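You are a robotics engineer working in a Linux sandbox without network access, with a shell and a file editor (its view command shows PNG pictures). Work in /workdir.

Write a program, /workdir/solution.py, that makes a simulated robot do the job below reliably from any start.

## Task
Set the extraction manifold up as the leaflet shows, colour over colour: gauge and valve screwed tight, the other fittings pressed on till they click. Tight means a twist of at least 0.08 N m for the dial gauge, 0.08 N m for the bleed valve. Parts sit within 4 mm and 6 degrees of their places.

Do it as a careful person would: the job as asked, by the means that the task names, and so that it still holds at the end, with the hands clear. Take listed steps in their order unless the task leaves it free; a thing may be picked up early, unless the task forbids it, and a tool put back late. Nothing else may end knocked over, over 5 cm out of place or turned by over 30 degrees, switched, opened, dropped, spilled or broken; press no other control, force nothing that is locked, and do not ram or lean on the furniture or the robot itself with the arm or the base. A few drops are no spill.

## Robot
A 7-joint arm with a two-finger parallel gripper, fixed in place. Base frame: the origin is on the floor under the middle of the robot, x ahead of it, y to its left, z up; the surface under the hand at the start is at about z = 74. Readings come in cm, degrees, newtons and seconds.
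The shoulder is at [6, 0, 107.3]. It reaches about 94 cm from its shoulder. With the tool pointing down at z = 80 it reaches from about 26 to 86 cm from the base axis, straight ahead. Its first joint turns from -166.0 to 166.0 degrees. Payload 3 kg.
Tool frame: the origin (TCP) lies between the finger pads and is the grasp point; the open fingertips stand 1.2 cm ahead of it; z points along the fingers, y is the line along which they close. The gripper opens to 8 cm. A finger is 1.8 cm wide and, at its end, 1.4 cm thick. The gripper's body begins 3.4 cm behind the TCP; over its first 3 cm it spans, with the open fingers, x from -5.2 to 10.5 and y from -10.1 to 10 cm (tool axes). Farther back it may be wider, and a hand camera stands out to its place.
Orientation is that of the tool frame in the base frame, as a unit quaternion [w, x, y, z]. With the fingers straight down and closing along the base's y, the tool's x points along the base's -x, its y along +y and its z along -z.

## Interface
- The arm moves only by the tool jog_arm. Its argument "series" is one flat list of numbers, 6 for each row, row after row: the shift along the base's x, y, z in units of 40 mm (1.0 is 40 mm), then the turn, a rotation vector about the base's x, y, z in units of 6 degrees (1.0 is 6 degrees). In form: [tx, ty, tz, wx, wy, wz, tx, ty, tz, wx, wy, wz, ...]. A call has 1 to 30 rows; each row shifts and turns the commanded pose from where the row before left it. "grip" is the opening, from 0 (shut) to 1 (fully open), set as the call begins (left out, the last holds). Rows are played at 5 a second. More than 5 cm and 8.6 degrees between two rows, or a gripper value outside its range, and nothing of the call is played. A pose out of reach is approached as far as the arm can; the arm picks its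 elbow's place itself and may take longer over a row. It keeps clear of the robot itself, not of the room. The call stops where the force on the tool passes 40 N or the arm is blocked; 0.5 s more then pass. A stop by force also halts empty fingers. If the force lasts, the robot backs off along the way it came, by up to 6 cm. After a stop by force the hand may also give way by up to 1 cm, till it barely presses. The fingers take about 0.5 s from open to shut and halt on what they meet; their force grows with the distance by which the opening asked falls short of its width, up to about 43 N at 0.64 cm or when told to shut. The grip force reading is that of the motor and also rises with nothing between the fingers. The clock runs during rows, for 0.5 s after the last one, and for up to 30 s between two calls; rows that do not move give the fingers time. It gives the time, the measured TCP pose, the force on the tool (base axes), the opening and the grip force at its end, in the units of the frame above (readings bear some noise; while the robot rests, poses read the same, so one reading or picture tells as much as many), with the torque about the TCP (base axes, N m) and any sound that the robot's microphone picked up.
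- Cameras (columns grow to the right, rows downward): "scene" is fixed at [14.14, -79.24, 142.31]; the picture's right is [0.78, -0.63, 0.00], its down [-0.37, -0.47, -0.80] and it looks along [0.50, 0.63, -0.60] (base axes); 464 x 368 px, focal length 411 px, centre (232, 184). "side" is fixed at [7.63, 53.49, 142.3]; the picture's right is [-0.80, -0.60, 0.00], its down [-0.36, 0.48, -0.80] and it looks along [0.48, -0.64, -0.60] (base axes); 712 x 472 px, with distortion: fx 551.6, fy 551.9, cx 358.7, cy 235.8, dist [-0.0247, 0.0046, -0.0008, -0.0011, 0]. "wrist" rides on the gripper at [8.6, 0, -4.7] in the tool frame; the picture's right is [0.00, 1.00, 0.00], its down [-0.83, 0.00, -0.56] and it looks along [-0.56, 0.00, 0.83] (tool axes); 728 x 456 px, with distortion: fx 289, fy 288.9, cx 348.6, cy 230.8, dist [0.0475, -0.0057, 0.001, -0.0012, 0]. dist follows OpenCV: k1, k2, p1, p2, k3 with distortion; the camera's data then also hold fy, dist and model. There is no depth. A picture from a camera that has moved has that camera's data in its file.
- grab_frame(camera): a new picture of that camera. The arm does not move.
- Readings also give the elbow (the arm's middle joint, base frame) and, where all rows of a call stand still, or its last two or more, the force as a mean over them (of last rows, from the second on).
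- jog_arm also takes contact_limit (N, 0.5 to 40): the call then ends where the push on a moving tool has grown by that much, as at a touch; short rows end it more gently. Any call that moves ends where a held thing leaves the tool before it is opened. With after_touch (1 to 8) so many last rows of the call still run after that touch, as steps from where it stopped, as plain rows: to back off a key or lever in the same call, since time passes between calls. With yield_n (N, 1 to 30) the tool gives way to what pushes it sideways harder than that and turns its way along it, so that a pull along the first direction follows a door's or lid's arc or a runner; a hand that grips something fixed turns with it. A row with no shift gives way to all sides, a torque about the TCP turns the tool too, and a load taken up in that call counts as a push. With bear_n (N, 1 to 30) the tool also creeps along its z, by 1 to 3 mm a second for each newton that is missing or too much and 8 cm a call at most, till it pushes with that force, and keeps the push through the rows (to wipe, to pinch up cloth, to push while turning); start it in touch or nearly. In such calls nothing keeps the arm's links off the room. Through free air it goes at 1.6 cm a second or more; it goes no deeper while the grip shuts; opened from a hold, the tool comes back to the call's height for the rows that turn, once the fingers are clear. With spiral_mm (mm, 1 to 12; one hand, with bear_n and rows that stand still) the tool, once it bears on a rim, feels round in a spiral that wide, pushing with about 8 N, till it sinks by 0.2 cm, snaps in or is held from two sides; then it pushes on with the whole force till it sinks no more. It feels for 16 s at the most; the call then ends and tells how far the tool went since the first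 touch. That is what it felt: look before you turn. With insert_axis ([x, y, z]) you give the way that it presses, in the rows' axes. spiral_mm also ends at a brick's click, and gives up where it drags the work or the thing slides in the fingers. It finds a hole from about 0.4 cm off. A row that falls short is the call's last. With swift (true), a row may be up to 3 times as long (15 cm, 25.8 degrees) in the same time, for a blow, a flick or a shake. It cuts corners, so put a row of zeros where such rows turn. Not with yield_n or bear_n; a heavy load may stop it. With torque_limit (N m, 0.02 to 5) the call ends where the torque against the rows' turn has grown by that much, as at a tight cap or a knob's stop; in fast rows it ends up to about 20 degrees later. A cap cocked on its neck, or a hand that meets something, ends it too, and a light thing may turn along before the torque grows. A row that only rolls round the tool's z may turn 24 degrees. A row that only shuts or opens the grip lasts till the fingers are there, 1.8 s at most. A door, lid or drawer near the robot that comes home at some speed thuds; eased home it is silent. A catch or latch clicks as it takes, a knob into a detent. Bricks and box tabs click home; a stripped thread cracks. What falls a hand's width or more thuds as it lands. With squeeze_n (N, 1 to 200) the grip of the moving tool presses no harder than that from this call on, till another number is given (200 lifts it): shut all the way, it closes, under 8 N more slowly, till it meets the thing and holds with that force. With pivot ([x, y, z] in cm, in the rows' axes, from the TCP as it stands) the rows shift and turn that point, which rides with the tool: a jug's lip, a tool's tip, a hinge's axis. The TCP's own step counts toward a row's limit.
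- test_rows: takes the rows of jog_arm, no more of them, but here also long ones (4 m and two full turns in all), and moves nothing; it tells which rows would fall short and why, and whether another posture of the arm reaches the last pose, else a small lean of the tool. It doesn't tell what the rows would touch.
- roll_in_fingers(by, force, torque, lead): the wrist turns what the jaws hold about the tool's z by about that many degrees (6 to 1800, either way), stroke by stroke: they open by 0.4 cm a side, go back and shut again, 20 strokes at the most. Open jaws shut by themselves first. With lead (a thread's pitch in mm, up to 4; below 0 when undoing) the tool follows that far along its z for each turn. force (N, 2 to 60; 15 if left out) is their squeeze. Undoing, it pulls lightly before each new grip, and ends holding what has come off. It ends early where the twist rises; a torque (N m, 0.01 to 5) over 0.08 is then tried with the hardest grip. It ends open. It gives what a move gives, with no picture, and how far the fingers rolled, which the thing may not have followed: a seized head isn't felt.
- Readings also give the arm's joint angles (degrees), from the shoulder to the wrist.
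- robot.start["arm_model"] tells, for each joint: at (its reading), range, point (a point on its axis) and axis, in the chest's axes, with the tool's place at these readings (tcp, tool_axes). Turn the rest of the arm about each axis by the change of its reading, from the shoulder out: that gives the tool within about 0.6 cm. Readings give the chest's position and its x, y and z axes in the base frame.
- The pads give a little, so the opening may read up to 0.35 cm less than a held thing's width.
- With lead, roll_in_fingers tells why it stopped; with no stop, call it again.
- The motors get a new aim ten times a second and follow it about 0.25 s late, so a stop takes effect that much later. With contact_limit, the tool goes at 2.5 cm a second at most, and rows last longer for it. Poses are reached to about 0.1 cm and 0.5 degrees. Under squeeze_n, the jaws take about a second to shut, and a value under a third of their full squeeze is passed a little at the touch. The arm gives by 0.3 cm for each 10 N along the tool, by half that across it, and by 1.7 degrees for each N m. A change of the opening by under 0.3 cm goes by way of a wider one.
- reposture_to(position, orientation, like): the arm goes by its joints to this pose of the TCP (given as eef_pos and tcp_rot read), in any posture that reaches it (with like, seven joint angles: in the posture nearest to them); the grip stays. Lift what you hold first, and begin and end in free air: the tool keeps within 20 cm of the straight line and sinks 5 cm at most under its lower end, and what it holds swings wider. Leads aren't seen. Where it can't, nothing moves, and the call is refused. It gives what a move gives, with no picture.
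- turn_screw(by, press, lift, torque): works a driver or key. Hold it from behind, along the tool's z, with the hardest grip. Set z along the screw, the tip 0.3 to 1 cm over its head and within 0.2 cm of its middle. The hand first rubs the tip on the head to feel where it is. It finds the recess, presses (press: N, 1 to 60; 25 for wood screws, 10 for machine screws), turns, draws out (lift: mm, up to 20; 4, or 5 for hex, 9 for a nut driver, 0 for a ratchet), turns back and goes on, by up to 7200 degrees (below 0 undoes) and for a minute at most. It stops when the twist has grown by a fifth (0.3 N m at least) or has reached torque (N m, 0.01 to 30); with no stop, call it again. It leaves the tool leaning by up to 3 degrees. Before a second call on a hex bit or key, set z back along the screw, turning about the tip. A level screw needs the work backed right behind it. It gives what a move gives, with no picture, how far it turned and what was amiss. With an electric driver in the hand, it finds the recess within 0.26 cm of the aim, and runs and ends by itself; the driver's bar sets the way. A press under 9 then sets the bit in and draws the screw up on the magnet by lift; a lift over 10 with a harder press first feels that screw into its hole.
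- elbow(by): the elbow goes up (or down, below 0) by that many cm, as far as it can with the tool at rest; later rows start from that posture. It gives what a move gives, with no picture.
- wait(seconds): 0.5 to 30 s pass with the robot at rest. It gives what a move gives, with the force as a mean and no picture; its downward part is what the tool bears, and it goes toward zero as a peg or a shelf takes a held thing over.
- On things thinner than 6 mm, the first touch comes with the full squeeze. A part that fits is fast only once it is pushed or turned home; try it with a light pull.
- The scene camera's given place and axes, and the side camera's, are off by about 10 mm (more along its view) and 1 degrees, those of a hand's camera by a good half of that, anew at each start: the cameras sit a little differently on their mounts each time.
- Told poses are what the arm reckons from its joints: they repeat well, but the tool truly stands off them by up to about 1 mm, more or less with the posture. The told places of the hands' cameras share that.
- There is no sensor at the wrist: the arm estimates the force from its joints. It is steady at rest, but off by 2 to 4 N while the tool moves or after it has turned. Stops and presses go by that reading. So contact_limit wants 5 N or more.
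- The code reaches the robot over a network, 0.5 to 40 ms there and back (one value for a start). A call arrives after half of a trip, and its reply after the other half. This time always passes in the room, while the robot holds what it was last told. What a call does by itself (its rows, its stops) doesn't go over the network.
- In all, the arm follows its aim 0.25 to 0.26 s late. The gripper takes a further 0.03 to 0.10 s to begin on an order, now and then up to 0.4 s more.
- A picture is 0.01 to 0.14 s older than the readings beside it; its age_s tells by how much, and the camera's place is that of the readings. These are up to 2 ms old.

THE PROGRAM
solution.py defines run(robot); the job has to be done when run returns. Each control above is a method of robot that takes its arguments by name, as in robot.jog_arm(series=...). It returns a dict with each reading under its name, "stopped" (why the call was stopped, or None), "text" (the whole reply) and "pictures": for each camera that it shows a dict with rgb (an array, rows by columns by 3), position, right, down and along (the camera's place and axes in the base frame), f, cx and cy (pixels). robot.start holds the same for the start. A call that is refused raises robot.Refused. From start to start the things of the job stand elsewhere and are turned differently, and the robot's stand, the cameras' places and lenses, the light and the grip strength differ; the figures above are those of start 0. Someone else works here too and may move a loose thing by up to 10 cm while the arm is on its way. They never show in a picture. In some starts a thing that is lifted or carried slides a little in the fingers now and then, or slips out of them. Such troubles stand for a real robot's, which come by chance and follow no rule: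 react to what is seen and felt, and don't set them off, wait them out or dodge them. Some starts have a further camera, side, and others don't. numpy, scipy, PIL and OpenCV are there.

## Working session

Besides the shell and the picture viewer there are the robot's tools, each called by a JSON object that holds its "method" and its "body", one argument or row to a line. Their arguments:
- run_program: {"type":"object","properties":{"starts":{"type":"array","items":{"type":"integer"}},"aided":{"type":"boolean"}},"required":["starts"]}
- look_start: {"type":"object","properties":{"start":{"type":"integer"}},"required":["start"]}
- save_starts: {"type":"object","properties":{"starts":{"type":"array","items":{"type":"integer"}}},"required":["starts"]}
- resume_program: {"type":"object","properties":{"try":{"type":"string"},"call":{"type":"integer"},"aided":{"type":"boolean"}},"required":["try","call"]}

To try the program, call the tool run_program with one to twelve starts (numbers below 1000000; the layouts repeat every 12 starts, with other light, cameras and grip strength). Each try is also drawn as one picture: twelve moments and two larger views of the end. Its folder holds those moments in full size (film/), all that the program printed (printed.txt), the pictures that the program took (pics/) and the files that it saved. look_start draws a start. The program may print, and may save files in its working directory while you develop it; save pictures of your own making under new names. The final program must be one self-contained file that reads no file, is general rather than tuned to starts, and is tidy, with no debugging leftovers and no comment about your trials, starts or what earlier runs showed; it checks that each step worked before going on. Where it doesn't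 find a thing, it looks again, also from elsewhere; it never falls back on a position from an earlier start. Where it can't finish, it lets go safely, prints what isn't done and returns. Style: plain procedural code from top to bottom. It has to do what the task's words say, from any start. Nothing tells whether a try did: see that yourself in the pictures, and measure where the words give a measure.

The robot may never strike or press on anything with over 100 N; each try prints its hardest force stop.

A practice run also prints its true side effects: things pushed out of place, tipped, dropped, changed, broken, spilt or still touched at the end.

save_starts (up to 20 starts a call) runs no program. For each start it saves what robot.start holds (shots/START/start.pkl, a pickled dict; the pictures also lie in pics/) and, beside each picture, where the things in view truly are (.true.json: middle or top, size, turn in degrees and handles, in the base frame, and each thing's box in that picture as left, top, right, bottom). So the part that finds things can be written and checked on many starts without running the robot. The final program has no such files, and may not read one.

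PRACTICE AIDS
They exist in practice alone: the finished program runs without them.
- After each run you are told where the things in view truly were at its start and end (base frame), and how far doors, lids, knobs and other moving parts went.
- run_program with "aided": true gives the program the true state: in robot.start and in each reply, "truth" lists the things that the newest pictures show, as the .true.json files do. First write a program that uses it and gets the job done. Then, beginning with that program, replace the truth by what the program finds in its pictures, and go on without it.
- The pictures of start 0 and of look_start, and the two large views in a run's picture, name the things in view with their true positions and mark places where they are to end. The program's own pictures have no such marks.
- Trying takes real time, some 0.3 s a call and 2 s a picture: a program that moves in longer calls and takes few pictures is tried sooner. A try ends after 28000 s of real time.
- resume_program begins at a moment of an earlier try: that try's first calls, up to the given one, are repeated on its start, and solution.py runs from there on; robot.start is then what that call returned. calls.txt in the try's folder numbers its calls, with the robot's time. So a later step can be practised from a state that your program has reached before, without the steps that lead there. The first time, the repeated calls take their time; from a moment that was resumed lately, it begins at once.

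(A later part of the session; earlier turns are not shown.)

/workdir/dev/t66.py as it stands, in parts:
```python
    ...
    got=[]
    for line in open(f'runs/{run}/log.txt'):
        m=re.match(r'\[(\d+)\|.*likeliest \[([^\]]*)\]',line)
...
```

```bash
cd /workdir && cat src/g_look.py src/g_stray.py
```

```text
# ---------------------------------------------------------------- finding things

ON_BENCH = (1, 1, 0.1, 0.15, 0.15, 4)
IN_SLOT = (0.3, 0.3, 0.05, 2, 2, 3)
BORNE_OUT, FAINT = 0.45, 0.2
OUTLOOKS = [pose((x, y, z), DOWN) for x, y, z in
            ((46, -24, 105), (62, -24, 105), (60, 12, 105), (40, 6, 104), (34, -34, 104), (48, -6, 112))]


def look():
    picture = arm.robot.grab_frame(camera="wrist")["pictures"]["wrist"]
    view = make_view(picture, arm.pose, arm.opening)
    if arm.held:
        arm.held.pose = tool_of(view) @ arm.hold
    return view


def look_from(tool, **options):
    travel(within_reach(tool), **options)
    return look()


def look_down_from(tool, **options):
    untwist()
    return look_from(above_all(tool), **options)


def riders(thing):
    """Everything that rests on or in the thing, directly or not."""
    direct = [other for other in world.things if other.base is thing]
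    return direct + [rider for other in direct for rider in riders(other)]


def base_of(thing):
    return base_of(thing.base) if thing.base else thing


def put(thing, where):
    """Gives the thing a new pose; what rests on it goes along."""
    shift = where if thing.pose is None else where @ inverse(thing.pose)
    for rider in riders(thing):
        rider.pose = where @ rider.slot if rider.pose is None else shift @ rider.pose
    thing.pose = where


def contents(thing):
    """The parts that stand in a tray or stand: they say more about its place than its own grey edges."""
    return riders(thing) if thing.name in ("tray", "stand") else []


def solids_of(thing):
    if thing.name == "gasket" and thing.base is None and thing is not arm.held:
        return np.array(LYING_GASKET)  # its lower edges are lost in its shadow
    if thing.astray:
        return bare(thing, None).solids
    rows = [thing.solids]
    for part in contents(thing):
        rows.append(part.solids + np.r_[0, part.slot[:3, 3], part.slot[2, 3], 0, 0, 0, 0])
        if part.name.endswith("cartridge"):  # it leans in its hole
            rows[-1][:, 8] = 0
    return np.vstack(rows)


def colour_share(part, view, where):
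    """How much the picture shows the part's colour, if the part were at this pose."""
    _, x, y, z0, z1, radius, _, paint, _ = next(s for s in part.solids if PAINTS[int(s[7])] in COLOURS)
    points = block((x - radius / 2, x + radius / 2), (y - radius / 2, y + radius / 2), (z0, z1), 0.3)
    return sample(likeness(view, PAINTS[int(paint)]), pixels_of(view, apply(where, points))[None]).mean()


def sort_by_colour(thing, view, where):
    """Reads from the picture which colour stands in which slot of a tray or stand at this pose."""
    for kind in ("stopcock", "tube", "cartridge"):
        parts = [part for part in contents(thing) if part.name.endswith(kind)]
        slots = [part.slot for part in parts]
        shares = [colour_share(part, view, where @ slot) for part in parts for slot in slots]
        shares = np.reshape(shares, (len(parts), len(parts))) + 0.1 * np.eye(len(parts))
        for i, j in zip(*linear_sum_assignment(-shares)):
            if i != j:
                parts[i].slot, parts[i].pose = slots[j], None if thing.pose is None else thing.pose @ slots[j]


def fitted(thing, view, where, slack=None, reaches=(10, 6, 4, 3, 2)):
    """The thing's pose near where, as the picture shows it, and how well the picture bears that out."""
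    trial = make_thing(thing.name, solids_of(thing), where, thing.slack if slack is None else slack)
    groups = fit([trial], [view], others(thing, *contents(thing)), reaches)
    return trial.pose, support_of(groups[0]) if groups else 0


def seen(thing, view, slack=None, least=BORNE_OUT):
    """Tells whether the picture shows the thing about where it is expected, and refines its pose."""
    where, support = fitted(thing, view, thing.pose, slack)
    if support > BORNE_OUT:
        put(thing, where)
    return support > least


def area_in(view):
    """Two corners of the part of the bench that the picture shows."""
    camera = camera_of(view)
    ahead = camera[:2, 3] + 22 * camera[:2, 2] / max(np.linalg.norm(camera[:2, 2]), 0.3)
    return np.maximum(ahead - 36, (24, -60)), np.minimum(ahead + 36, (100, 45))


def candidates(thing, view):
    """The places in the picture where the thing may stand, facing the robot more or less, the likeliest first."""
    level = world.level if thing.base is None else thing.pose[2, 3]
    mask = uncovered(view, [fingers_in(view)] + others(base_of(thing), *riders(base_of(thing))))
    solids = solids_of(thing).copy()
    if contents(thing):
        solids[np.isin(solids[:, 7], [PAINTS.index(c) for c in COLOURS]), 7] = PAINTS.index("colour")
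    marks = marks_of([make_thing(thing.name, solids, thing.lean)])
    found = search(view, marks, level, area_in(view), range(-165, -14, 3), mask)
    found = [where @ thing.lean for score, where in found if score > 0.2]
    return [where for where in found if sample(mask, pixels_of(view, apply(where, solids[:, 1:4]))[None]).mean() > 0.75]


def spotted(thing, view):
    """Searches the whole picture for the thing. What it rests on is taken to have moved with it."""
    fits, places = [], candidates(thing, view)
    if contents(thing):  # the rows look much the same when shifted by one slot
        places += [where @ pose((shift, 0, 0)) for where in places[:1] for shift in (-4.4, 4.4)]
    for where in places:
        sort_by_colour(thing, view, where)
        fits.append(fitted(thing, view, where))
    if not contents(thing):  # edges alone may take a shadow for a side
        fits = [result for result in fits if result[1] > BORNE_OUT + 0.1][:1]
    where, support = max(fits, key=lambda result: result[1], default=(None, 0))
    if support > BORNE_OUT + 0.1:
        base = base_of(thing)
        sort_by_colour(thing, view, where)
        put(base, where if base is thing else where @ inverse(thing.pose) @ base.pose)
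    return support > BORNE_OUT + 0.1


def views_round(point):
    """Pictures of the bench from one place after another, beginning near the point."""
    for outlook in sorted(OUTLOOKS, key=lambda m: np.linalg.norm(m[:2, 3] + (12, 0) - point[:2])):
        yield look_down_from(outlook)


def search_bench(thing):
    for view in views_round(OUTLOOKS[0][:2, 3] + (12, 0) if thing.pose is None else thing.pose[:3, 3]):
        if spotted(thing, view):
            return view
    raise Trouble(f"the {thing.name} is nowhere to be seen")


def stays(thing, view):
    """Finds a big thing anew, from elsewhere if need be. Tells whether it is still where it was."""
    before = thing.pose
    if not (seen(thing, view) or spotted(thing, view)):
        search_bench(thing)
    return close(before, thing.pose, 0.8, 4)


def aimed_at(point, yaw, lean, distance):
    """The tool pose, in a thing's frame, from which the camera looks at this point."""
    camera = hand_pose((0, 0, 0), yaw, lean) @ MOUNT
    return hand_pose(np.subtract(point, camera[:3, 3] + distance * camera[:3, 2]), yaw, lean)


def calibrated(lid):
    """Finds where the camera really sits on the hand, from pictures of the lid taken from several sides."""
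    rig.correction, lid.slack = np.eye(4), (2, 2, 2, 2, 2, 4)
    views = [search_bench(lid)]
    start = lid.pose = flat_pose(*lid.pose[:2, 3], world.level, yaw_of(lid.pose))
    lid.slack = (2, 2, 0.5, 0.3, 0.3, 4)
    fit([lid], views, reaches=(16, 10, 6, 3), calibrate=True)
    for yaw, lean, distance in ((0, 0, 26), (-55, 12, 23), (0, 22, 25), (55, -5, 21), (100, -20, 21), (90, 15, 23)):
        view = look_from(start @ aimed_at((0, -1, 3.8), yaw, lean, distance))
        where, support = fitted(lid, view, lid.pose, (1, 1, 1, 1, 1, 2), (16, 10, 6, 3, 2))
        if support < BORNE_OUT:
            return False
        view.offset = inverse(camera_of(view)) @ lid.pose @ inverse(where) @ camera_of(view)
        views.append(view)
        fit([lid], views, reaches=(3, 2), calibrate=True)
    if any(np.linalg.norm(view.offset[:3, 3]) > 0.15 for view in views):
        return False
    rig.mount = MOUNT @ step_pose(np.mean([difference(MOUNT, view.mount) for view in views], 0))
    lid.slack, world.level = ON_BENCH, lid.pose[2, 3]
    return True


def survey(lid):
    """Calibrates the camera and finds everything that stands on the bench."""
    if not any(calibrated(lid) for _ in range(3)):
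        raise Trouble("the camera could not be calibrated")
    for outlook in OUTLOOKS[1:4] + OUTLOOKS:
        missing = [thing for thing in world.things if thing.pose is None and thing.base is None]
        if not missing:
            return
        view = look_from(outlook)
        for thing in missing:
            spotted(thing, view)
    missing = [thing.name for thing in world.things if thing.pose is None and thing.base is None]
    if missing:
        raise Trouble(f"not found: {', '.join(missing)}")


# ---------------------------------------------------------------- finding a part that has fallen

ASTRAY = (0.15, 0.15, 0.15, 3, 3, 3)
OUTSKIRTS = [pose((40, -50, 106), turn("z", -50) @ DOWN), pose((44, 38, 106), turn("z", 40) @ DOWN)]
ON_ITS_SIDE = dict(lid=(("x", 60), ("x", -60)), rack=(("x", 99), ("x", -99), ("x", 131), ("y", 139), ("y", -139)))
ALIKE = dict(brass={"yellow", "label"}, yellow={"brass", "label"}, black={"shade"})


def bare(part, where, slack=ASTRAY):
    """The part as it shows when nothing holds it, with all its edges. Glass glints like steel."""
    solids = part.solids[part.big | ~np.isin(part.solids[:, 7], [PAINTS.index("shade"), PAINTS.index("vague")])]
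    glass = solids[:, 7] == PAINTS.index("glass")
    solids[glass, 5:7] -= 0.02
    solids[glass, 7], solids[:, 8] = PAINTS.index("steel"), 1
    return make_thing(part.name, solids, where, slack)


def skin_of(part):
    """Points all over the part, in its own frame."""
    points = []
    for is_rod, x, y, z0, z1, hx, hy, _, _ in bare(part, None).solids:
        angles = np.radians(range(0, 360, 30))
        ring = np.c_[np.cos(angles), np.sin(angles)] if is_rod else np.array(CORNERS)
        points += [(x + i * hx, y + j * hy, z) for i, j in ring for z in np.linspace(z0, z1, int((z1 - z0) / 0.4) + 2)]
    return np.array(points)


def marked_middle(part):
    """The middle and the size of what bears the part's mark."""
    s = part.solids[part.solids[:, 7] == PAINTS.index(part.marks[0])]
    areas = np.maximum((s[:, 5] + s[:, 6]) * (s[:, 4] - s[:, 3]), 2 * s[:, 5] * s[:, 6])
    return np.average(np.c_[s[:, 1:3], s[:, 3:5].mean(1)], 0, areas), areas.sum()


def behind(part, view, rays):
    """How far the rays go till they meet the fingers, the bench or anything but the part, and what paint that has."""
    eye = camera_of(view)[:3, 3]
    depth, paints, _ = cast([fingers_in(view)] + others(part), eye, rays)
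    return np.minimum(depth, (world.level - eye[2]) / np.minimum(rays[:, 2], -1e-3)), paints


def mark_likeness(part, view, paint):
    """Black, white and steel also stand out from what lies round them, which a soft shadow or sheen does not."""
    grey = np.clip(view.image.mean(2) + 10, 1, 255)
    ratio = grey / (np.median(grey) if part.big else cv2.medianBlur(grey.astype(np.uint8), 151))
    if paint == "white" and part.big:  # some of its faces are always in the shade
        return ramp(ratio, 1.03, 1.25)
    if paint == "steel":
        return 0.5 * likeness(view, paint) + 0.5 * (ramp(ratio, 1.05, 1.25) + ramp(ratio, 0.75, 0.6))
    return likeness(view, paint) * dict(black=ramp(ratio, 0.78, 0.48), white=ramp(ratio, 1.1, 1.4)).get(paint, 1)


def stray_marks(part, view, last):
    """Points where the picture shows the paints that mark the part, and nothing else that is known has them.
    The part's outline near its last pose counts as a mark too."""
    leaflet = [thing for thing in others() if thing.name == "leaflet"]
    marked = np.zeros(view.image.shape[:2], np.uint8)
    for paint in part.marks:
        free = uncovered(view, others(part), ALIKE.get(paint, set()) | {paint})
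        free = cv2.erode(free * uncovered(view, leaflet + [fingers_in(view)]), np.ones((3, 3)))
        marked[mark_likeness(part, view, paint) * free > 0.55] = 1
    points, eye, (middle, area) = [], camera_of(view)[:3, 3], marked_middle(part)
    thin, apart = (np.ones((max(2, round(size * view.focal[0] / (eye[2] - world.level))),) * 2)
                   for size in (min(0.75, 0.25 * np.sqrt(area)), 0.9))
    marked = cv2.morphologyEx(cv2.morphologyEx(marked, cv2.MORPH_CLOSE, np.ones((3, 3))), cv2.MORPH_OPEN, thin)
    count, labels = cv2.connectedComponents(cv2.dilate(marked, apart))
    for label in range(1, count):
        pixels = np.argwhere((labels == label) & (marked > 0))[:, ::-1]
        ray = rays_of(view, pixels.mean(0))
        depth = behind(part, view, ray)[0][0] - max(0.8, part.big * middle[2])
        point, scale = eye + ray[0] * depth, depth / view.focal[0]
        share, extent = len(pixels) * scale ** 2 / area, np.linalg.norm(pixels.std(0)) * scale
        fitting = 0.12 < share < (9 if part.big else 4) and (5 < extent < 16 if area > 30 else extent < 2.2)
        if fitting and 5 < depth < 70 and point[0] > 25 and np.hypot(*point[:2]) < 100:
            points.append(point)
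    where, support = fitted(part, view, last, ASTRAY)
    if support > 0.35 and all(np.linalg.norm(point - apply(where, middle)) > 2.5 for point in points):
        points.append(apply(where, middle))
    return points


def patch_of(part, view, point):
    """The rays round the point, how far each goes, and how much its pixel looks like each paint of the part.
    A pixel says nothing for a paint that the thing behind it has too."""
    eye = camera_of(view)[:3, 3]
    size = 1 + np.linalg.norm(corners_of(bare(part, np.eye(4))) - marked_middle(part)[0], axis=2).max()
    steps = np.linspace(-size, size, 90) * view.focal[0] / np.linalg.norm(point - eye)
    pixels = pixels_of(view, point) + np.stack(np.meshgrid(steps, steps), -1)
    rays, looks = rays_of(view, pixels), np.zeros((len(PAINTS), 90 * 90))
    depth, background = behind(part, view, rays)
    for paint in np.unique(bare(part, None).solids[:, 7]).astype(int):
        like = sample(mark_likeness(part, view, PAINTS[paint]), pixels).ravel()
        full = np.median(np.r_[like[like > 0.25], 1]) if PAINTS[paint] in COLOURS else 0.8
        looks[paint] = np.minimum(like / full - 0.5, 0.7 * (background != paint))
    marked = looks[[PAINTS.index(paint) for paint in part.marks]].max(0) > 0
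    return Record(eye=eye, rays=rays, depth=depth, looks=looks * (size / 45) ** 2, marked=marked)


def agreement(thing, patches):
    """By how much the area that the thing would cover looks like it."""
    total = 0
    for patch in patches:
        depth, paint, _ = cast([thing], patch.eye, patch.rays)
        covered = np.flatnonzero(depth < patch.depth)
        total += patch.looks[paint[covered], covered].sum()
    return total


def marked_by(part, where, patch):
    """Which rays of the patch would meet the part's mark, if the part were at this pose."""
    depth, paint, _ = cast([bare(part, where)], patch.eye, patch.rays)
    telling = patch.looks[paint, np.arange(len(paint))] != 0
    return (depth < patch.depth) & np.isin(paint, [PAINTS.index(mark) for mark in part.marks]) & telling


def fills_outline(part, view, where):
    """Tells whether the part's mark shows all over the area where it is expected, and hardly anywhere beside it.
    That holds even where its edges are lost in shadow."""
    patch = patch_of(part, view, apply(where, marked_middle(part)[0]))
    expected = marked_by(part, where, patch)
    return (expected & patch.marked).sum() > max(20, 0.85 * expected.sum(), 0.75 * patch.marked.sum())


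def centred(part, where, patches):
    """The pose, shifted till the part's mark would lie where the pictures show it."""
    normal, pull = 0.01 * np.eye(3), np.zeros(3)
    for patch in patches:
        expected = marked_by(part, where, patch)
        if expected.any() and patch.marked.any():
            ray = patch.rays[patch.marked].mean(0)
            normal += np.eye(3) - np.outer(ray, ray)
            pull += (ray - patch.rays[expected].mean(0)) * np.linalg.norm(where[:3, 3] - patch.eye)
    return pose(np.linalg.solve(normal, pull)) @ where


def unrest(part, where):
    """How far the part, at this pose, would be from resting on something on both sides of its middle.
    Only an upright part can be sunk in a hole."""
    skin = apply(where, skin_of(part))
    along = (skin - skin.mean(0))[:, :2] @ where[:2, 2]
    gaps = [clearance(skin[side * along > -0.4], part) for side in (-1, 1)]
    return max(*gaps, world.level - skin[:, 2].min(), -min(gaps) * (tilt_of(where) > 30))


def turnings(part, tilt):
    """The ways in which the part may lie at this tilt."""
    bearings = range(-90, 270, 360 if tilt % 180 == 0 else 45 if tilt == 20 else 15)
    if part.big:
        spins = range(0, 360, 10 if tilt == 0 else 15 if tilt == 20 else 30)
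    elif part.name.endswith("stopcock"):
        spins = range(0, 360, 15 if tilt % 180 == 0 else 45 if tilt == 20 else 180)
    else:
        spins = [0]
    return [turn("z", bearing) @ turn("y", tilt) @ turn("z", spin) for bearing, spin in product(bearings, spins)]


def likeliest(part, views, points):
    """The pose, turned any way, that suits the pictures best with the part's mark near one of the points,
    and its support."""
    patches, middle = [patch_of(part, view, points[0]) for view in views], marked_middle(part)[0]

    def merit(where):
        return agreement(bare(part, where), patches)

    guesses, results = [], []
    for tilt in (0, 20, 45, 68) if part.big else (0, 20, 45, 68, 90, 115, 140, 180):
        poses = [pose(point, rot) @ pose(-middle) for point, rot in product(points, turnings(part, tilt))]
        if not part.big:
            poses += [centred(part, where, patches) for where in poses[:len(poses) // len(points)]]
        guesses += sorted(poses, key=merit)[-3 if tilt == 90 or part.big else -2:]
    motions = np.diag([1, 1, 1, 6, 6, 6]) if part.big else 0.4 * np.eye(6)[:3]
    for where in guesses:
        for size, motion in product((2, 1, 1, 0.5, 0.5) if part.big else (1, 1, 0.5), motions):
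            steps = (pose(middle) @ step_pose(k * motion) @ pose(-middle) for k in (0, size, -size))
            where = max((where @ step for step in steps), key=merit)
        trial = bare(part, where, (0.3, 0.3, 0.3, 10, 10, 10))
        support = sum(map(support_of, fit([trial], views, others(part)))) / len(views)
        rating = merit(trial.pose) * (0.5 + support)
        results.append((rating if part.big else rating / (1 + (unrest(part, trial.pose) / 0.6) ** 2),
                        support, trial.pose))
    _, support, where = max(results, key=lambda result: result[0])
    return where, support


def lever_pose(part, view, spins, slides=(0,)):
    """The pose of a stopcock, turned about its axis, that suits the coloured areas of the picture best."""
    patch = patch_of(part, view, apply(part.pose, marked_middle(part)[0]))
    patch.looks[PAINTS.index("steel")] = 0

    def merit(where):
        return agreement(bare(part, where), [patch])

    where = max((part.pose @ flat_pose(0, 0, -slide, spin) for slide in slides for spin in spins), key=merit)
    sideways = camera_of(view)[:3, 0]
    for size in 1, 1, 0.5, 0.5, 0.25:
        where = max((where @ pose((0, 0, 0.15 * k)) for k in (0, size, -size)), key=merit)
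        where = max((pose(0.1 * k * sideways) @ where for k in (0, size, -size)), key=merit)
        where = max((spun(where, 8 * k) for k in (0, size, -size)), key=merit)
    return where


def viewpoints(part, point):
    """Tool poses all round from which the camera has the point in sight, each as near and as steep as there is
    room and reach."""
    tools, stances = [], ((16, -10), (22, -15), (29, -20), (36, -20), (22, 12), (28, 20))
    if part.big:
        stances = (38, -20), (36, -5), (34, 12)
    for yaw in range(-210, 120, 30):
        for rank, (distance, lean) in enumerate(stances):
            tool = flat_pose(*point) @ aimed_at((0, 0, 0), yaw, lean, distance)
            eye = (tool @ MOUNT)[:3, 3]
            in_sight = cast(others(part), eye, (point - eye)[None] / distance)[0][0] > distance - 0.5
            if in_sight and room_at(tool, 8, part) > 1.5:
                tools.append((6.5 * rank + abs(heading(tool) - heading(arm.aim)) / 30, tool))
                break
    return [tool for _, tool in sorted(tools, key=lambda entry: entry[0])]


def identified(part, views, marks):
    """Tells whether two pictures show the part at their marks, and notes its pose."""
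    rays = [rays_of(view, pixels_of(view, mark))[0] for view, mark in zip(views, marks)]
    across = [np.eye(3) - np.outer(ray, ray) for ray in rays]
    crossing = np.linalg.solve(sum(across), sum(m @ mark for m, mark in zip(across, marks)))
    middle = np.mean(marks, 0)
    points = [crossing, middle] if 0.3 < crossing[2] - middle[2] < 8 else [middle]
    where, support = likeliest(part, views, [crossing] if part.big else points)
    if part.name == "gasket" and yaw_of(where) > 0:  # it is the same both ways round
        where = spun(where, 180)
    part.pose = where if support > 0.3 or all(fills_outline(part, view, where) for view in views) else None
    return part.pose is not None


def inspected(part, point, last):
    """Looks closely at a mark from two sides. Tells whether it is the part."""
    views, marks, tools = [], [], viewpoints(part, point)
    angles = [abs(wrap(heading(tool) - heading(tools[0]))) for tool in tools]
    aside = [tool for tool, angle in zip(tools, angles) if angle > max(50, min(75, max(angles) - 1))]
    for tool in tools[:1] + aside if aside else []:
        view = look_from(tool, grip=1)
        mark = min(stray_marks(part, view, last), key=lambda mark: np.linalg.norm(mark - point), default=None)
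        if mark is not None and np.linalg.norm(mark - point) < (15 if part.big else 4):
            views.append(view)
            marks.append(mark)
        if len(views) != 1:
            break
    return len(views) == 2 and identified(part, views, marks)


def lying_poses(part, view):
    """The likeliest poses of a big part in the picture, if it lies on the bench in one of the ways that it can."""
    mask, found = uncovered(view, [fingers_in(view)] + others(part), {"white", "vague"}), []
    facing = round(np.degrees(np.arctan2(*camera_of(view)[1::-1, 2]))) - 90
    for (axis, angle), spin in product(ON_ITS_SIDE[part.name], (0, 90, 180, 270)):
        lean = pose(rot=turn("z", spin) @ turn(axis, angle))
        lean = raised(lean, -apply(lean, skin_of(part))[:, 2].min())
        marks = [mark for mark in marks_of([bare(part, lean)]) if mark[0] == "white"]
        places = search(view, marks, world.level, area_in(view), range(facing - 45, facing + 45, 3), mask, 6)
        found += [(score, where @ lean) for score, where in places]
    return [where for _, where in sorted(found, key=lambda entry: -entry[0])[:20]]


def found_lying(part, views):
    """Tells whether several of the pictures show a big part on its side, and notes its pose."""
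    results = []
    for view in views:
        fits = [fitted(part, view, where, slack_about(pose(rot=where[:3, :3]), (1.5, 1.5, 0.15, 1.5, 1.5, 4)),
                       (20, 14, 9, 6, 3, 2)) for where in lying_poses(part, view)]
        for where, support in sorted(fits, key=lambda result: -result[1])[:2]:
            if support > 0.3:
                trial = bare(part, where)
                supports = sorted(map(support_of, fit([trial], views, others(part), (6, 3, 2))))
                results.append((sum(supports[-3:]) / 3, trial.pose))
        support, where = max(results, key=lambda result: result[0], default=(0, None))
        if support > (BORNE_OUT if view is views[-1] else 0.8):
            part.pose = where
            return True
    return False


def leads(part, last, near, views):
    """Marks that may be the part: round the place where it was last, then all over the work area, and only then
    at the ends of the bench, where things stand that are no part of the job. The pictures are added to views."""
    def nearest_first(view):
        views.append(view)
        return sorted(stray_marks(part, view, last), key=lambda mark: np.linalg.norm(mark - near))

    aims = (flat_pose(*near) @ aimed_at((0, 0, 0), yaw, -20, 34) for yaw in (-90, 0, -180))
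    for view in chain((look_down_from(tool, grip=1) for tool in aims), views_round(near)):
        yield from [mark for mark in nearest_first(view) if -60 < mark[1] < 45 or np.linalg.norm(mark - near) < 5][:3]
    for outlook in sorted(OUTSKIRTS, key=lambda m: abs(m[1, 3] - near[1])):
        yield from nearest_first(look_down_from(outlook))[:4]


def find_stray(part):
    base, last, astray, tried, views = part.base, part.pose, part.astray, [], []
    near = np.r_[last[:2, 3], world.level] if part.near is None else part.near
    part.base, part.pose, part.astray, part.near = None, None, True, None
    try:
        for point in leads(part, last, near, views):
            if sum(np.linalg.norm(point - other) < 2.5 for other in tried) < 2:
                tried.append(point)
                if inspected(part, point, last):
                    return
        if part.name in ON_ITS_SIDE and found_lying(part, views):
            return
    finally:
        if part.pose is None:
            part.base, part.pose, part.astray = base, last, astray or part.big
    raise Trouble(f"the {part.name} is nowhere to be seen")
```

```bash
cd /workdir && cat src/b_models.py src/e_search.py; ls runs/057_start19/pics | head -20; cat dev/lib.py
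```

```text
# ---------------------------------------------------------------- what the things look like

PAINT = dict(table=(92, 97, 100), white=(185, 185, 176), red=(160, 36, 32), yellow=(160, 130, 22),
             green=(32, 110, 55), blue=(40, 82, 165), brass=(125, 90, 18), grey=(105, 110, 116),
             black=(36, 36, 37), shade=(60, 62, 58), steel=(112, 114, 118), tray=(106, 111, 116),
             label=(170, 145, 25), colour=(100, 100, 70), vague=(0, 0, 0), glass=(0, 0, 0))
PAINTS = list(PAINT)  # glass hides nothing; edges that border on something vague are not used
RGB = np.array(list(PAINT.values()), float)
COLOURS = ("red", "yellow", "green", "blue")


def box(x, y, z0, z1, length, width, paint, fit=1):
    """An upright box. With fit=0 it hides things and is in the way, but its edges are not looked for."""
    return [0, x, y, z0, z1, length / 2, width / 2, PAINTS.index(paint), fit]


def rod(x, y, z0, z1, diameter, paint, fit=1):
    return [1, x, y, z0, z1, diameter / 2, diameter / 2, PAINTS.index(paint), fit]


def spot(x, y, z, diameter, paint, fit=1):
    return rod(x, y, z, z + 0.01, diameter, paint, fit)


def frame(z0, z1, length, width, bar, paint, fit=1):
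    return ([box(0, j * (width - bar) / 2, z0, z1, length, bar, paint, fit) for j in (-1, 1)]
            + [box(i * (length - bar) / 2, 0, z0, z1, bar, width - 2 * bar, paint, fit) for i in (-1, 1)])


# A thing's x runs along its length, to the right as the leaflet shows it; y points to its back.
ROW_Y = -2.0
ROW_X = dict(zip(COLOURS, (-4.8, -1.6, 1.6, 4.8)))
CORNERS = ((-1, -1), (1, -1), (1, 1), (-1, 1))

TANK = frame(0, 11.4, 21.0, 10.5, 0.85, "glass", 0) + [box(5.5, -5.26, 1.8, 3.0, 6.95, 0.02, "label")]
TANK += [spot(8.8 * i, 3.6 * j, 0.04, 1.44, "black") for i, j in CORNERS]

RACK = [box(0, 0, 0, 0.3, 18.7, 8.2, "white"), box(0, -0.08, 4.2, 4.65, 16.0, 7.0, "white"),
        box(0, -2, 0.4, 1.1, 13.0, 2.8, "white", 0), box(0, 1.35, 4.65, 9.75, 4.4, 0.9, "white", 0)]
RACK += [rod(7.3 * i, 2.8 * j, 0.4, 4.2, 0.8, "white", 0) for i, j in CORNERS]
RACK += [spot(x, -0.38, 4.68, 0.95, c) for c, x in ROW_X.items()]
RACK += [spot(x, ROW_Y, 4.65, 1.75, "shade") for x in ROW_X.values()]

GASKET = frame(0.6, 1.05, 21.8, 11.3, 1.3, "black") + frame(0, 0.6, 21.8, 11.3, 0.3, "black")
LYING_GASKET = GASKET[:4] + frame(0, 0.6, 21.8, 11.3, 0.3, "black", 0) + frame(0, 0.01, 22.3, 11.8, 1.75, "vague", 0)

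LID = [box(0, 0, 2.65, 3.77, 21.38, 10.88, "white"), box(-1.1, 1.0, 3.8, 6.0, 3.2, 1.0, "white", 0)]
LID += [rod(8.9 * i, 3.65 * j, 0, 2.6, 0.9, "white", 0) for i, j in CORNERS]
LID += [spot(x, -4.2, 3.81, 0.95, c) for c, x in ROW_X.items()]
LID += [rod(x, ROW_Y, 3.8, 4.6, 1.41, c) for c, x in ROW_X.items()]
LID += [rod(x, ROW_Y, 3.8, 4.6, 1.41, "grey") for x in (-8.0, 8.0)]
LID += [rod(-7.2, 2.8, 3.8, 4.6, 1.85, "brass"), rod(3.4, 2.8, 3.8, 4.6, 1.65, "brass"),
        rod(8.4, 2.8, 3.8, 4.6, 1.55, "brass")]

TRAY = [box(0, 0, 0, 2.0, 21.6, 10.0, "tray"), box(0, 0, 0, 0.01, 22.1, 10.5, "vague", 0)]
TRAY += [spot(x, -2.7, 2.0, 0.5, "black") for x in (-8.8, -4.4, 0, 4.4, 8.8)]
TRAY += [spot(x, 2.7, 2.0, width, "black") for x, width in ((-7.8, 1.0), (0, 0.8), (4.4, 0.7), (8.8, 0.5))]
STAND = [box(0, 0, 0, 3.1, 18.05, 9.05, "tray"), box(0, 0, 0, 0.01, 18.55, 9.55, "vague", 0)]
STAND += [spot(x, y, 3.1, 1.75, "black") for x in (-6.6, -2.2, 2.2, 6.6) for y in (-2.4, 2.4)]
LEAFLET = [box(0, 0.1, 0, 30.0, 42.0, 0.2, "white")]
LEAFLET_LEAN = 28

# The small parts have their origin at their lower tip.
GAUGE = [rod(0, 0, 0, 1.8, 1.0, "brass", 0), rod(0, 0, 1.77, 3.75, 4.07, "black"), spot(0, 0, 3.8, 3.7, "white")]
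VALVE = [rod(0, 0, 0, 0.8, 0.7, "brass", 0), rod(0, 0, 0.8, 2.1, 1.25, "brass"), rod(0, 0, 2.1, 3.3, 2.4, "brass")]
NIPPLE = [rod(0, 0, 0, 0.7, 0.55, "brass"), rod(0, 0, 0.7, 2.1, 1.4, "steel"), rod(0, 0, 2.1, 4.3, 0.8, "steel")]
STOPPER = [rod(0, 0, 0, 0.7, 0.4, "black"), rod(0, 0, 0.7, 2.3, 1.22, "black")]


def stopcock(colour):
    plug = [box(0, -0.22, 1.98 - h, 1.98 + h, width, 1.88, colour, 0) for width, h in ((0.82, 0.22), (0.5, 0.4))]
    return [rod(0, 0, 0, 0.7, 0.4, "steel", 0), rod(0, 0, 0.7, 2.98, 1.15, "steel", 0),
            rod(0, 0, 2.98, 3.79, 1.18, colour), box(0, -1.36, 1.02, 2.95, 0.4, 0.56, colour)] + plug


def tube(colour):
    return [rod(0, 0, 6.32, 7.92, 1.6, colour), spot(0, 0, 7.92, 1.6, "shade", 0),
            rod(0, 0, 0, 8.6, 1.6, "glass", 0), spot(0, 0, 4.4, 2.2, "vague", 0)]


def cartridge(colour):
    return [rod(0, 0, 0, 0.8, 0.4, "white"), rod(0, 0, 0.8, 4.57, 1.5, "white"), rod(0, 0, 4.57, 6.14, 1.5, colour),
            rod(0, 0, 6.14, 6.8, 1.5, "white"), rod(0, 0, 6.8, 7.0, 2.1, "white")]


# ---------------------------------------------------------------- searching a picture for a thing

CELL = 0.4


def ramp(values, low, high):
    return np.clip((values - low) / (high - low), 0, 1)


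def likeness(view, paint):
    """For each pixel of the view, how much it looks like the paint (0 to 1)."""
    if paint == "colour":
        return np.max([likeness(view, colour) for colour in COLOURS], 0)
    if paint == "steel":
        slopes = [cv2.Sobel(view.image.mean(2), cv2.CV_32F, *order) / 8 for order in ((1, 0), (0, 1))]
        return ramp(cv2.GaussianBlur(np.minimum(np.hypot(*slopes), 6), (0, 0), 2.5), 0.8, 3)
    tone = np.log((view.image + 10) / (RGB[0] + 10)).astype(np.float32)
    light = tone.mean(2)
    hue = tone - light[..., None]
    strength = np.linalg.norm(hue, axis=2)
    if paint == "white":
        return ramp(light, 0.1, 0.45) * ramp(strength, 0.35, 0.2)
    if paint in ("black", "shade"):
        return ramp(light, 0.1, -0.6) * ramp(strength, 0.35, 0.2)
    wanted = np.log((np.array(PAINT[paint]) + 10) / (RGB[0] + 10))
    wanted = (wanted - wanted.mean()).astype(np.float32)
    wanted /= np.linalg.norm(wanted)
    return ramp(strength, 0.1, 0.45) * ramp(hue @ wanted / (strength + 1e-6), 0.75, 0.92)


def spread(points, count):
    """So many of the points, as far from one another as may be."""
    chosen, distance = [], np.full(len(points), np.inf)
    for _ in range(count):
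        chosen.append(points[distance.argmax()])
        distance = np.minimum(distance, np.linalg.norm(points - chosen[-1], axis=1))
    return np.array(chosen)


def marks_of(things):
    """For each telling paint of the things: points that have it, and points close by that have not."""
    eye = np.array([0.0, -25.0, 45.0])
    across, up = np.meshgrid(np.arange(-0.55, 0.55, 0.004), np.arange(0.3, 1.15, 0.004))
    rays = np.stack([across, up, -np.ones_like(up)], -1).reshape(-1, 3)
    rays /= np.linalg.norm(rays, axis=1, keepdims=True)
    depth, paints, _ = cast(things, eye, rays)
    marks, telling = [], sorted(set(PAINTS[k] for k in paints) - {"table", "tray", "grey", "steel", "vague"})
    for paint in telling:
        has = paints == PAINTS.index(paint)
        within = distance_transform_edt(has.reshape(up.shape)).ravel()
        gap, nearest = distance_transform_edt(~has.reshape(up.shape), return_indices=True)
        points = eye + rays * depth.reshape(up.shape)[tuple(nearest)].reshape(-1, 1)
        groups = points[(within >= min(2, within.max())) & (within < 5)], points[abs(gap.ravel() - 3.5) < 1]
        marks.append([paint] + [spread(group, max(16, 80 // len(telling))) for group in groups])
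    return marks


def uncovered(view, things, paints=set(PAINTS) - {"glass"}):
    """1 for the pixels that no solid of the things with one of these paints covers, else 0."""
    mask = np.ones(view.image.shape[:2], np.float32)
    for thing in things:
        for solid, corners in zip(thing.solids, corners_of(thing)):
            if PAINTS[int(solid[7])] in paints:
                cv2.fillConvexPoly(mask, cv2.convexHull(np.round(pixels_of(view, corners)).astype(np.int32)), 0)
    return mask


def search(view, marks, level, area, yaws, mask, most=3):
    """The flat poses at this level that suit the marks best, each with its score (1 at the most)."""
    rim = int(max(np.hypot(*outer[:, :2].T).max() for _, _, outer in marks) / CELL) + 4
    xs, ys = (np.arange(low - rim * CELL, high + rim * CELL, CELL) for low, high in zip(*area))
    ground = np.stack(np.meshgrid(xs, ys, [0.0], indexing="ij"), -1)[:, :, 0]
    layers, pixels, terms = {}, {}, []
    for paint, inner, outer in marks:
        looks = likeness(view, paint) * mask
        for points, sign in ((inner, 1), (outer, -1)):
            for point in points:
                z = round(2 * point[2]) / 2
                if z not in pixels:
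                    pixels[z] = pixels_of(view, ground + (0, 0, level + z))
                if (paint, z) not in layers:
                    layers[paint, z] = cv2.GaussianBlur(sample(looks, pixels[z]), (0, 0), 0.6)
                terms.append((point, layers[paint, z], np.float32(sign / len(points) / len(marks))))
    nx, ny = len(xs) - 2 * rim, len(ys) - 2 * rim
    best, best_yaw = np.full((nx, ny), -1.0), np.zeros((nx, ny))
    for yaw in yaws:
        shifts = np.round(apply(flat_pose(0, 0, 0, yaw), [term[0] for term in terms]) / CELL).astype(int) + rim
        score = sum(weight * layer[i:i + nx, j:j + ny] for (i, j, _), (_, layer, weight) in zip(shifts, terms))
        best_yaw[score > best] = yaw
        best = np.maximum(best, score)
    found = []
    for _ in range(most):
        i, j = np.unravel_index(best.argmax(), best.shape)
        found.append((best[i, j], flat_pose(xs[rim + i], ys[rim + j], level, best_yaw[i, j])))
        best[max(i - 4, 0):i + 5, max(j - 4, 0):j + 5] = -1
    return found


000_scene.json
000_scene.png
000_side.json
000_side.png
000_wrist.json
000_wrist.png
002_wrist.json
002_wrist.png
005_wrist.json
005_wrist.png
007_wrist.json
007_wrist.png
010_wrist.json
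010_wrist.png
012_wrist.json
012_wrist.png
015_wrist.json
015_wrist.png
017_wrist.json
017_wrist.png
import glob, pickle, json, sys
_src=''.join(open(f).read() for f in sorted(glob.glob('/workdir/src/*.py')))
exec(compile(_src,'solution','exec'),globals())
np.set_printoptions(precision=3,suppress=True,linewidth=220)
def overlay(view,groups,k=2,crop=True,pad=15):
    im=np.clip(view.image[...,::-1]*1.15,0,255).astype(np.uint8)
    im=cv2.resize(im,None,fx=k,fy=k,interpolation=cv2.INTER_CUBIC); allp=[]
    for e in groups:
        if e.view is not view: continue
        px=project(view,apply(inverse(camera_of(view))@e.thing.pose,e.points)); err=edge_errors(e)[0]; allp.append(px)
        for p,r,t in zip(px,err,e.trust):
            c=(255,0,255) if t==0 else (0,255,0) if abs(r)<0.6 else (0,255,255) if abs(r)<1.2 else (0,0,255)
            cv2.circle(im,tuple(np.round(((p+.5)*k-.5)*16).astype(int)),16,c,-1,cv2.LINE_AA,4)
    if crop and allp:
        a=np.vstack(allp); x0,y0=np.maximum((a.min(0)-pad)*k,0).astype(int); x1,y1=((a.max(0)+pad)*k).astype(int); im=im[y0:y1,x0:x1]
    return np.ascontiguousarray(im[::-1,::-1])
def sheet(ims,fn,width=1500,labels=None):
    rows=[[]]; w=0
    for i,im in enumerate(ims):
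        im=np.ascontiguousarray(im[:,:width])
        if labels: cv2.putText(im,str(labels[i]),(4,16),0,0.5,(0,255,255),1)
        if w+im.shape[1]>width: rows.append([]); w=0
        rows[-1].append(im); w+=im.shape[1]
    out=[]
    for r in rows:
        h=max(i.shape[0] for i in r); c=np.zeros((h,width,3),np.uint8); x=0
        for i in r: c[:i.shape[0],x:x+i.shape[1]]=i; x+=i.shape[1]
        out.append(c)
    cv2.imwrite(fn,np.vstack(out))
def refine_dims(groups,name_filter=None):
    """least-squares change of each solid's dims, for each model"""
    acc={}
    for e in groups:
        err,by,_=edge_errors(e); g=by[:,:3]; key=e.thing.name.split(':')[0]
        for i in np.unique(e.owners):
            m=e.owners==i; s=e.thing.solids[i]; P=e.points[m]; G=g[m]
            a=(P[:,0]-s[1])/s[5]; b=(P[:,1]-s[2])/s[6]; t=(P[:,2]-s[3])/(s[4]-s[3])
            if s[0]==1: J=np.c_[G[:,0],G[:,1],G[:,2]*(1-t),G[:,2]*t,(G[:,0]*a+G[:,1]*b)/2,0*a]
            else: J=np.c_[G[:,0],G[:,1],G[:,2]*(1-t),G[:,2]*t,G[:,0]*a/2,G[:,1]*b/2]
            acc.setdefault((key,i),[s,[],[],[]]); A=acc[(key,i)]; A[1].append(J); A[2].append(err[m]); A[3].append(e.trust[m])
    for (key,i),(s,J,r,t) in acc.items():
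        if name_filter and key not in name_filter: continue
        J=np.vstack(J); r=np.concatenate(r); t=np.concatenate(t); x=np.zeros(6)
        for it in range(10):
            w=t/(1+((r+J@x)/0.7)**2)**2; x=-np.linalg.solve(J.T@(J*w[:,None])+np.eye(6)*10,J.T@(w*r))
        cur=np.r_[s[1:5],2*s[5],2*s[6]]
        print(f'{key:10s}{i:3d} {PAINTS[int(s[7])]:7s} n={len(r):4d} ok={(t>0).mean():.2f}',(cur+x).round(2),' d',x.round(2),' rms',np.sqrt((w*(r+J@x)**2).sum()/(w.sum()+1e-9)).round(2))
def load_pic(fn):
    d=json.load(open(fn+'.json')); d['rgb']=cv2.imread(fn+'.png')[...,::-1]; return d
STEPS={}
def states(run):
    out={}; f=open(f'runs/{run}/states.pkl','rb')
    try:
        while 1: n,s=pickle.load(f); out[n]=s
    except EOFError: return out
def restore(run,n,S=None):
    S=S or states(run); s=S[n]; fn=sorted(glob.glob(f'runs/{run}/pics/*_wrist.png'),key=lambda f:int(f.split('/')[-1].split('_')[0]))[1+list(S).index(n)][:-4]; world.things=[]; steps=leaflet_steps(); STEPS.update({s.part.name:s for s in steps}); T={t.name:t for t in world.things}
    for k,(p,sl,b) in s['things'].items(): T[k].pose,T[k].slot,T[k].base=p,sl,T.get(b)
    for k in s.get('astray',()): T[k].astray=True
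    arm.held=T.get(s['held']); arm.hold=s['hold']; rig.correction=s['corr']; rig.gain=s['gain']; world.level=s['level']
    rig.mount=s.get('mount',MOUNT)
    return make_view(load_pic(fn),np.eye(4),s['opening']),T,s['truth']
def show_fit(thing,view,slack=None,k=3,where=None,**kw):
    trial=make_thing(thing.name,solids_of(thing),thing.pose if where is None else where,thing.slack if slack is None else slack)
    g=fit([trial],[view],others(thing,*contents(thing)),**kw)
    print(thing.name,round(support_of(g[0]),2) if g else None,difference(thing.pose,trial.pose))
    return overlay(view,g,k)
```

```bash
cd /workdir && grep -H "fit tank" runs/0[2-5]*/log.txt | sed 's/runs\///; s/\/log.txt//' | python3 -c "
import sys,re,numpy as np
rows=[]
for l in sys.stdin:
    m=re.match(r'(\S+?):\[(\d+)\|\d+\]\s+(\S+) fit tank (\S+) d \[(.*?)\](?: err \[(.*?)\] yaw (\S+))?',l)
    if not m: continue
    e=np.array(m[6].split(),float) if m[6] else None
    rows.append((m[1],int(m[2]),m[3],float(m[4]),e,m[7]))
for who in set(r[2] for r in rows):
    R=[r for r in rows if r[2]==who and r[4] is not None]
    g=[r[3] for r in R if np.linalg.norm(r[4])<1]; b=[r[3] for r in R if np.linalg.norm(r[4])>=1]
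    print(who,len(g),np.percentile(g,[0,5,25,50,100]).round(2) if g else '',len(b),np.sort(b)[-8:])
    for r in R:
        if np.linalg.norm(r[4])>=1 and r[3]>0.4: print('  ',r)
R=[r for r in rows if r[4] is None]; print(len(R))
"
```

```text
survey 59 [0.18 0.91 0.96 1.   1.  ] 29 [0.14 0.14 0.16 0.16 0.22 0.54 0.56 0.58]
   ('022_start19', 16, 'survey', 0.54, array([-17.72,   0.03,   0.04]), '0.3')
   ('026_start19', 16, 'survey', 0.58, array([-1.774e+01,  2.000e-02,  1.000e-02]), '0.1')
   ('057_start19', 16, 'survey', 0.56, array([-1.772e+01,  1.000e-02,  3.000e-02]), '0.2')
bring 57 [0.   0.   0.   0.   0.46] 0 []
stays 56 [0.63 0.84 0.94 1.   1.  ] 1 [0.1]
search_ben 2 [1. 1. 1. 1. 1.] 0 []
125
```

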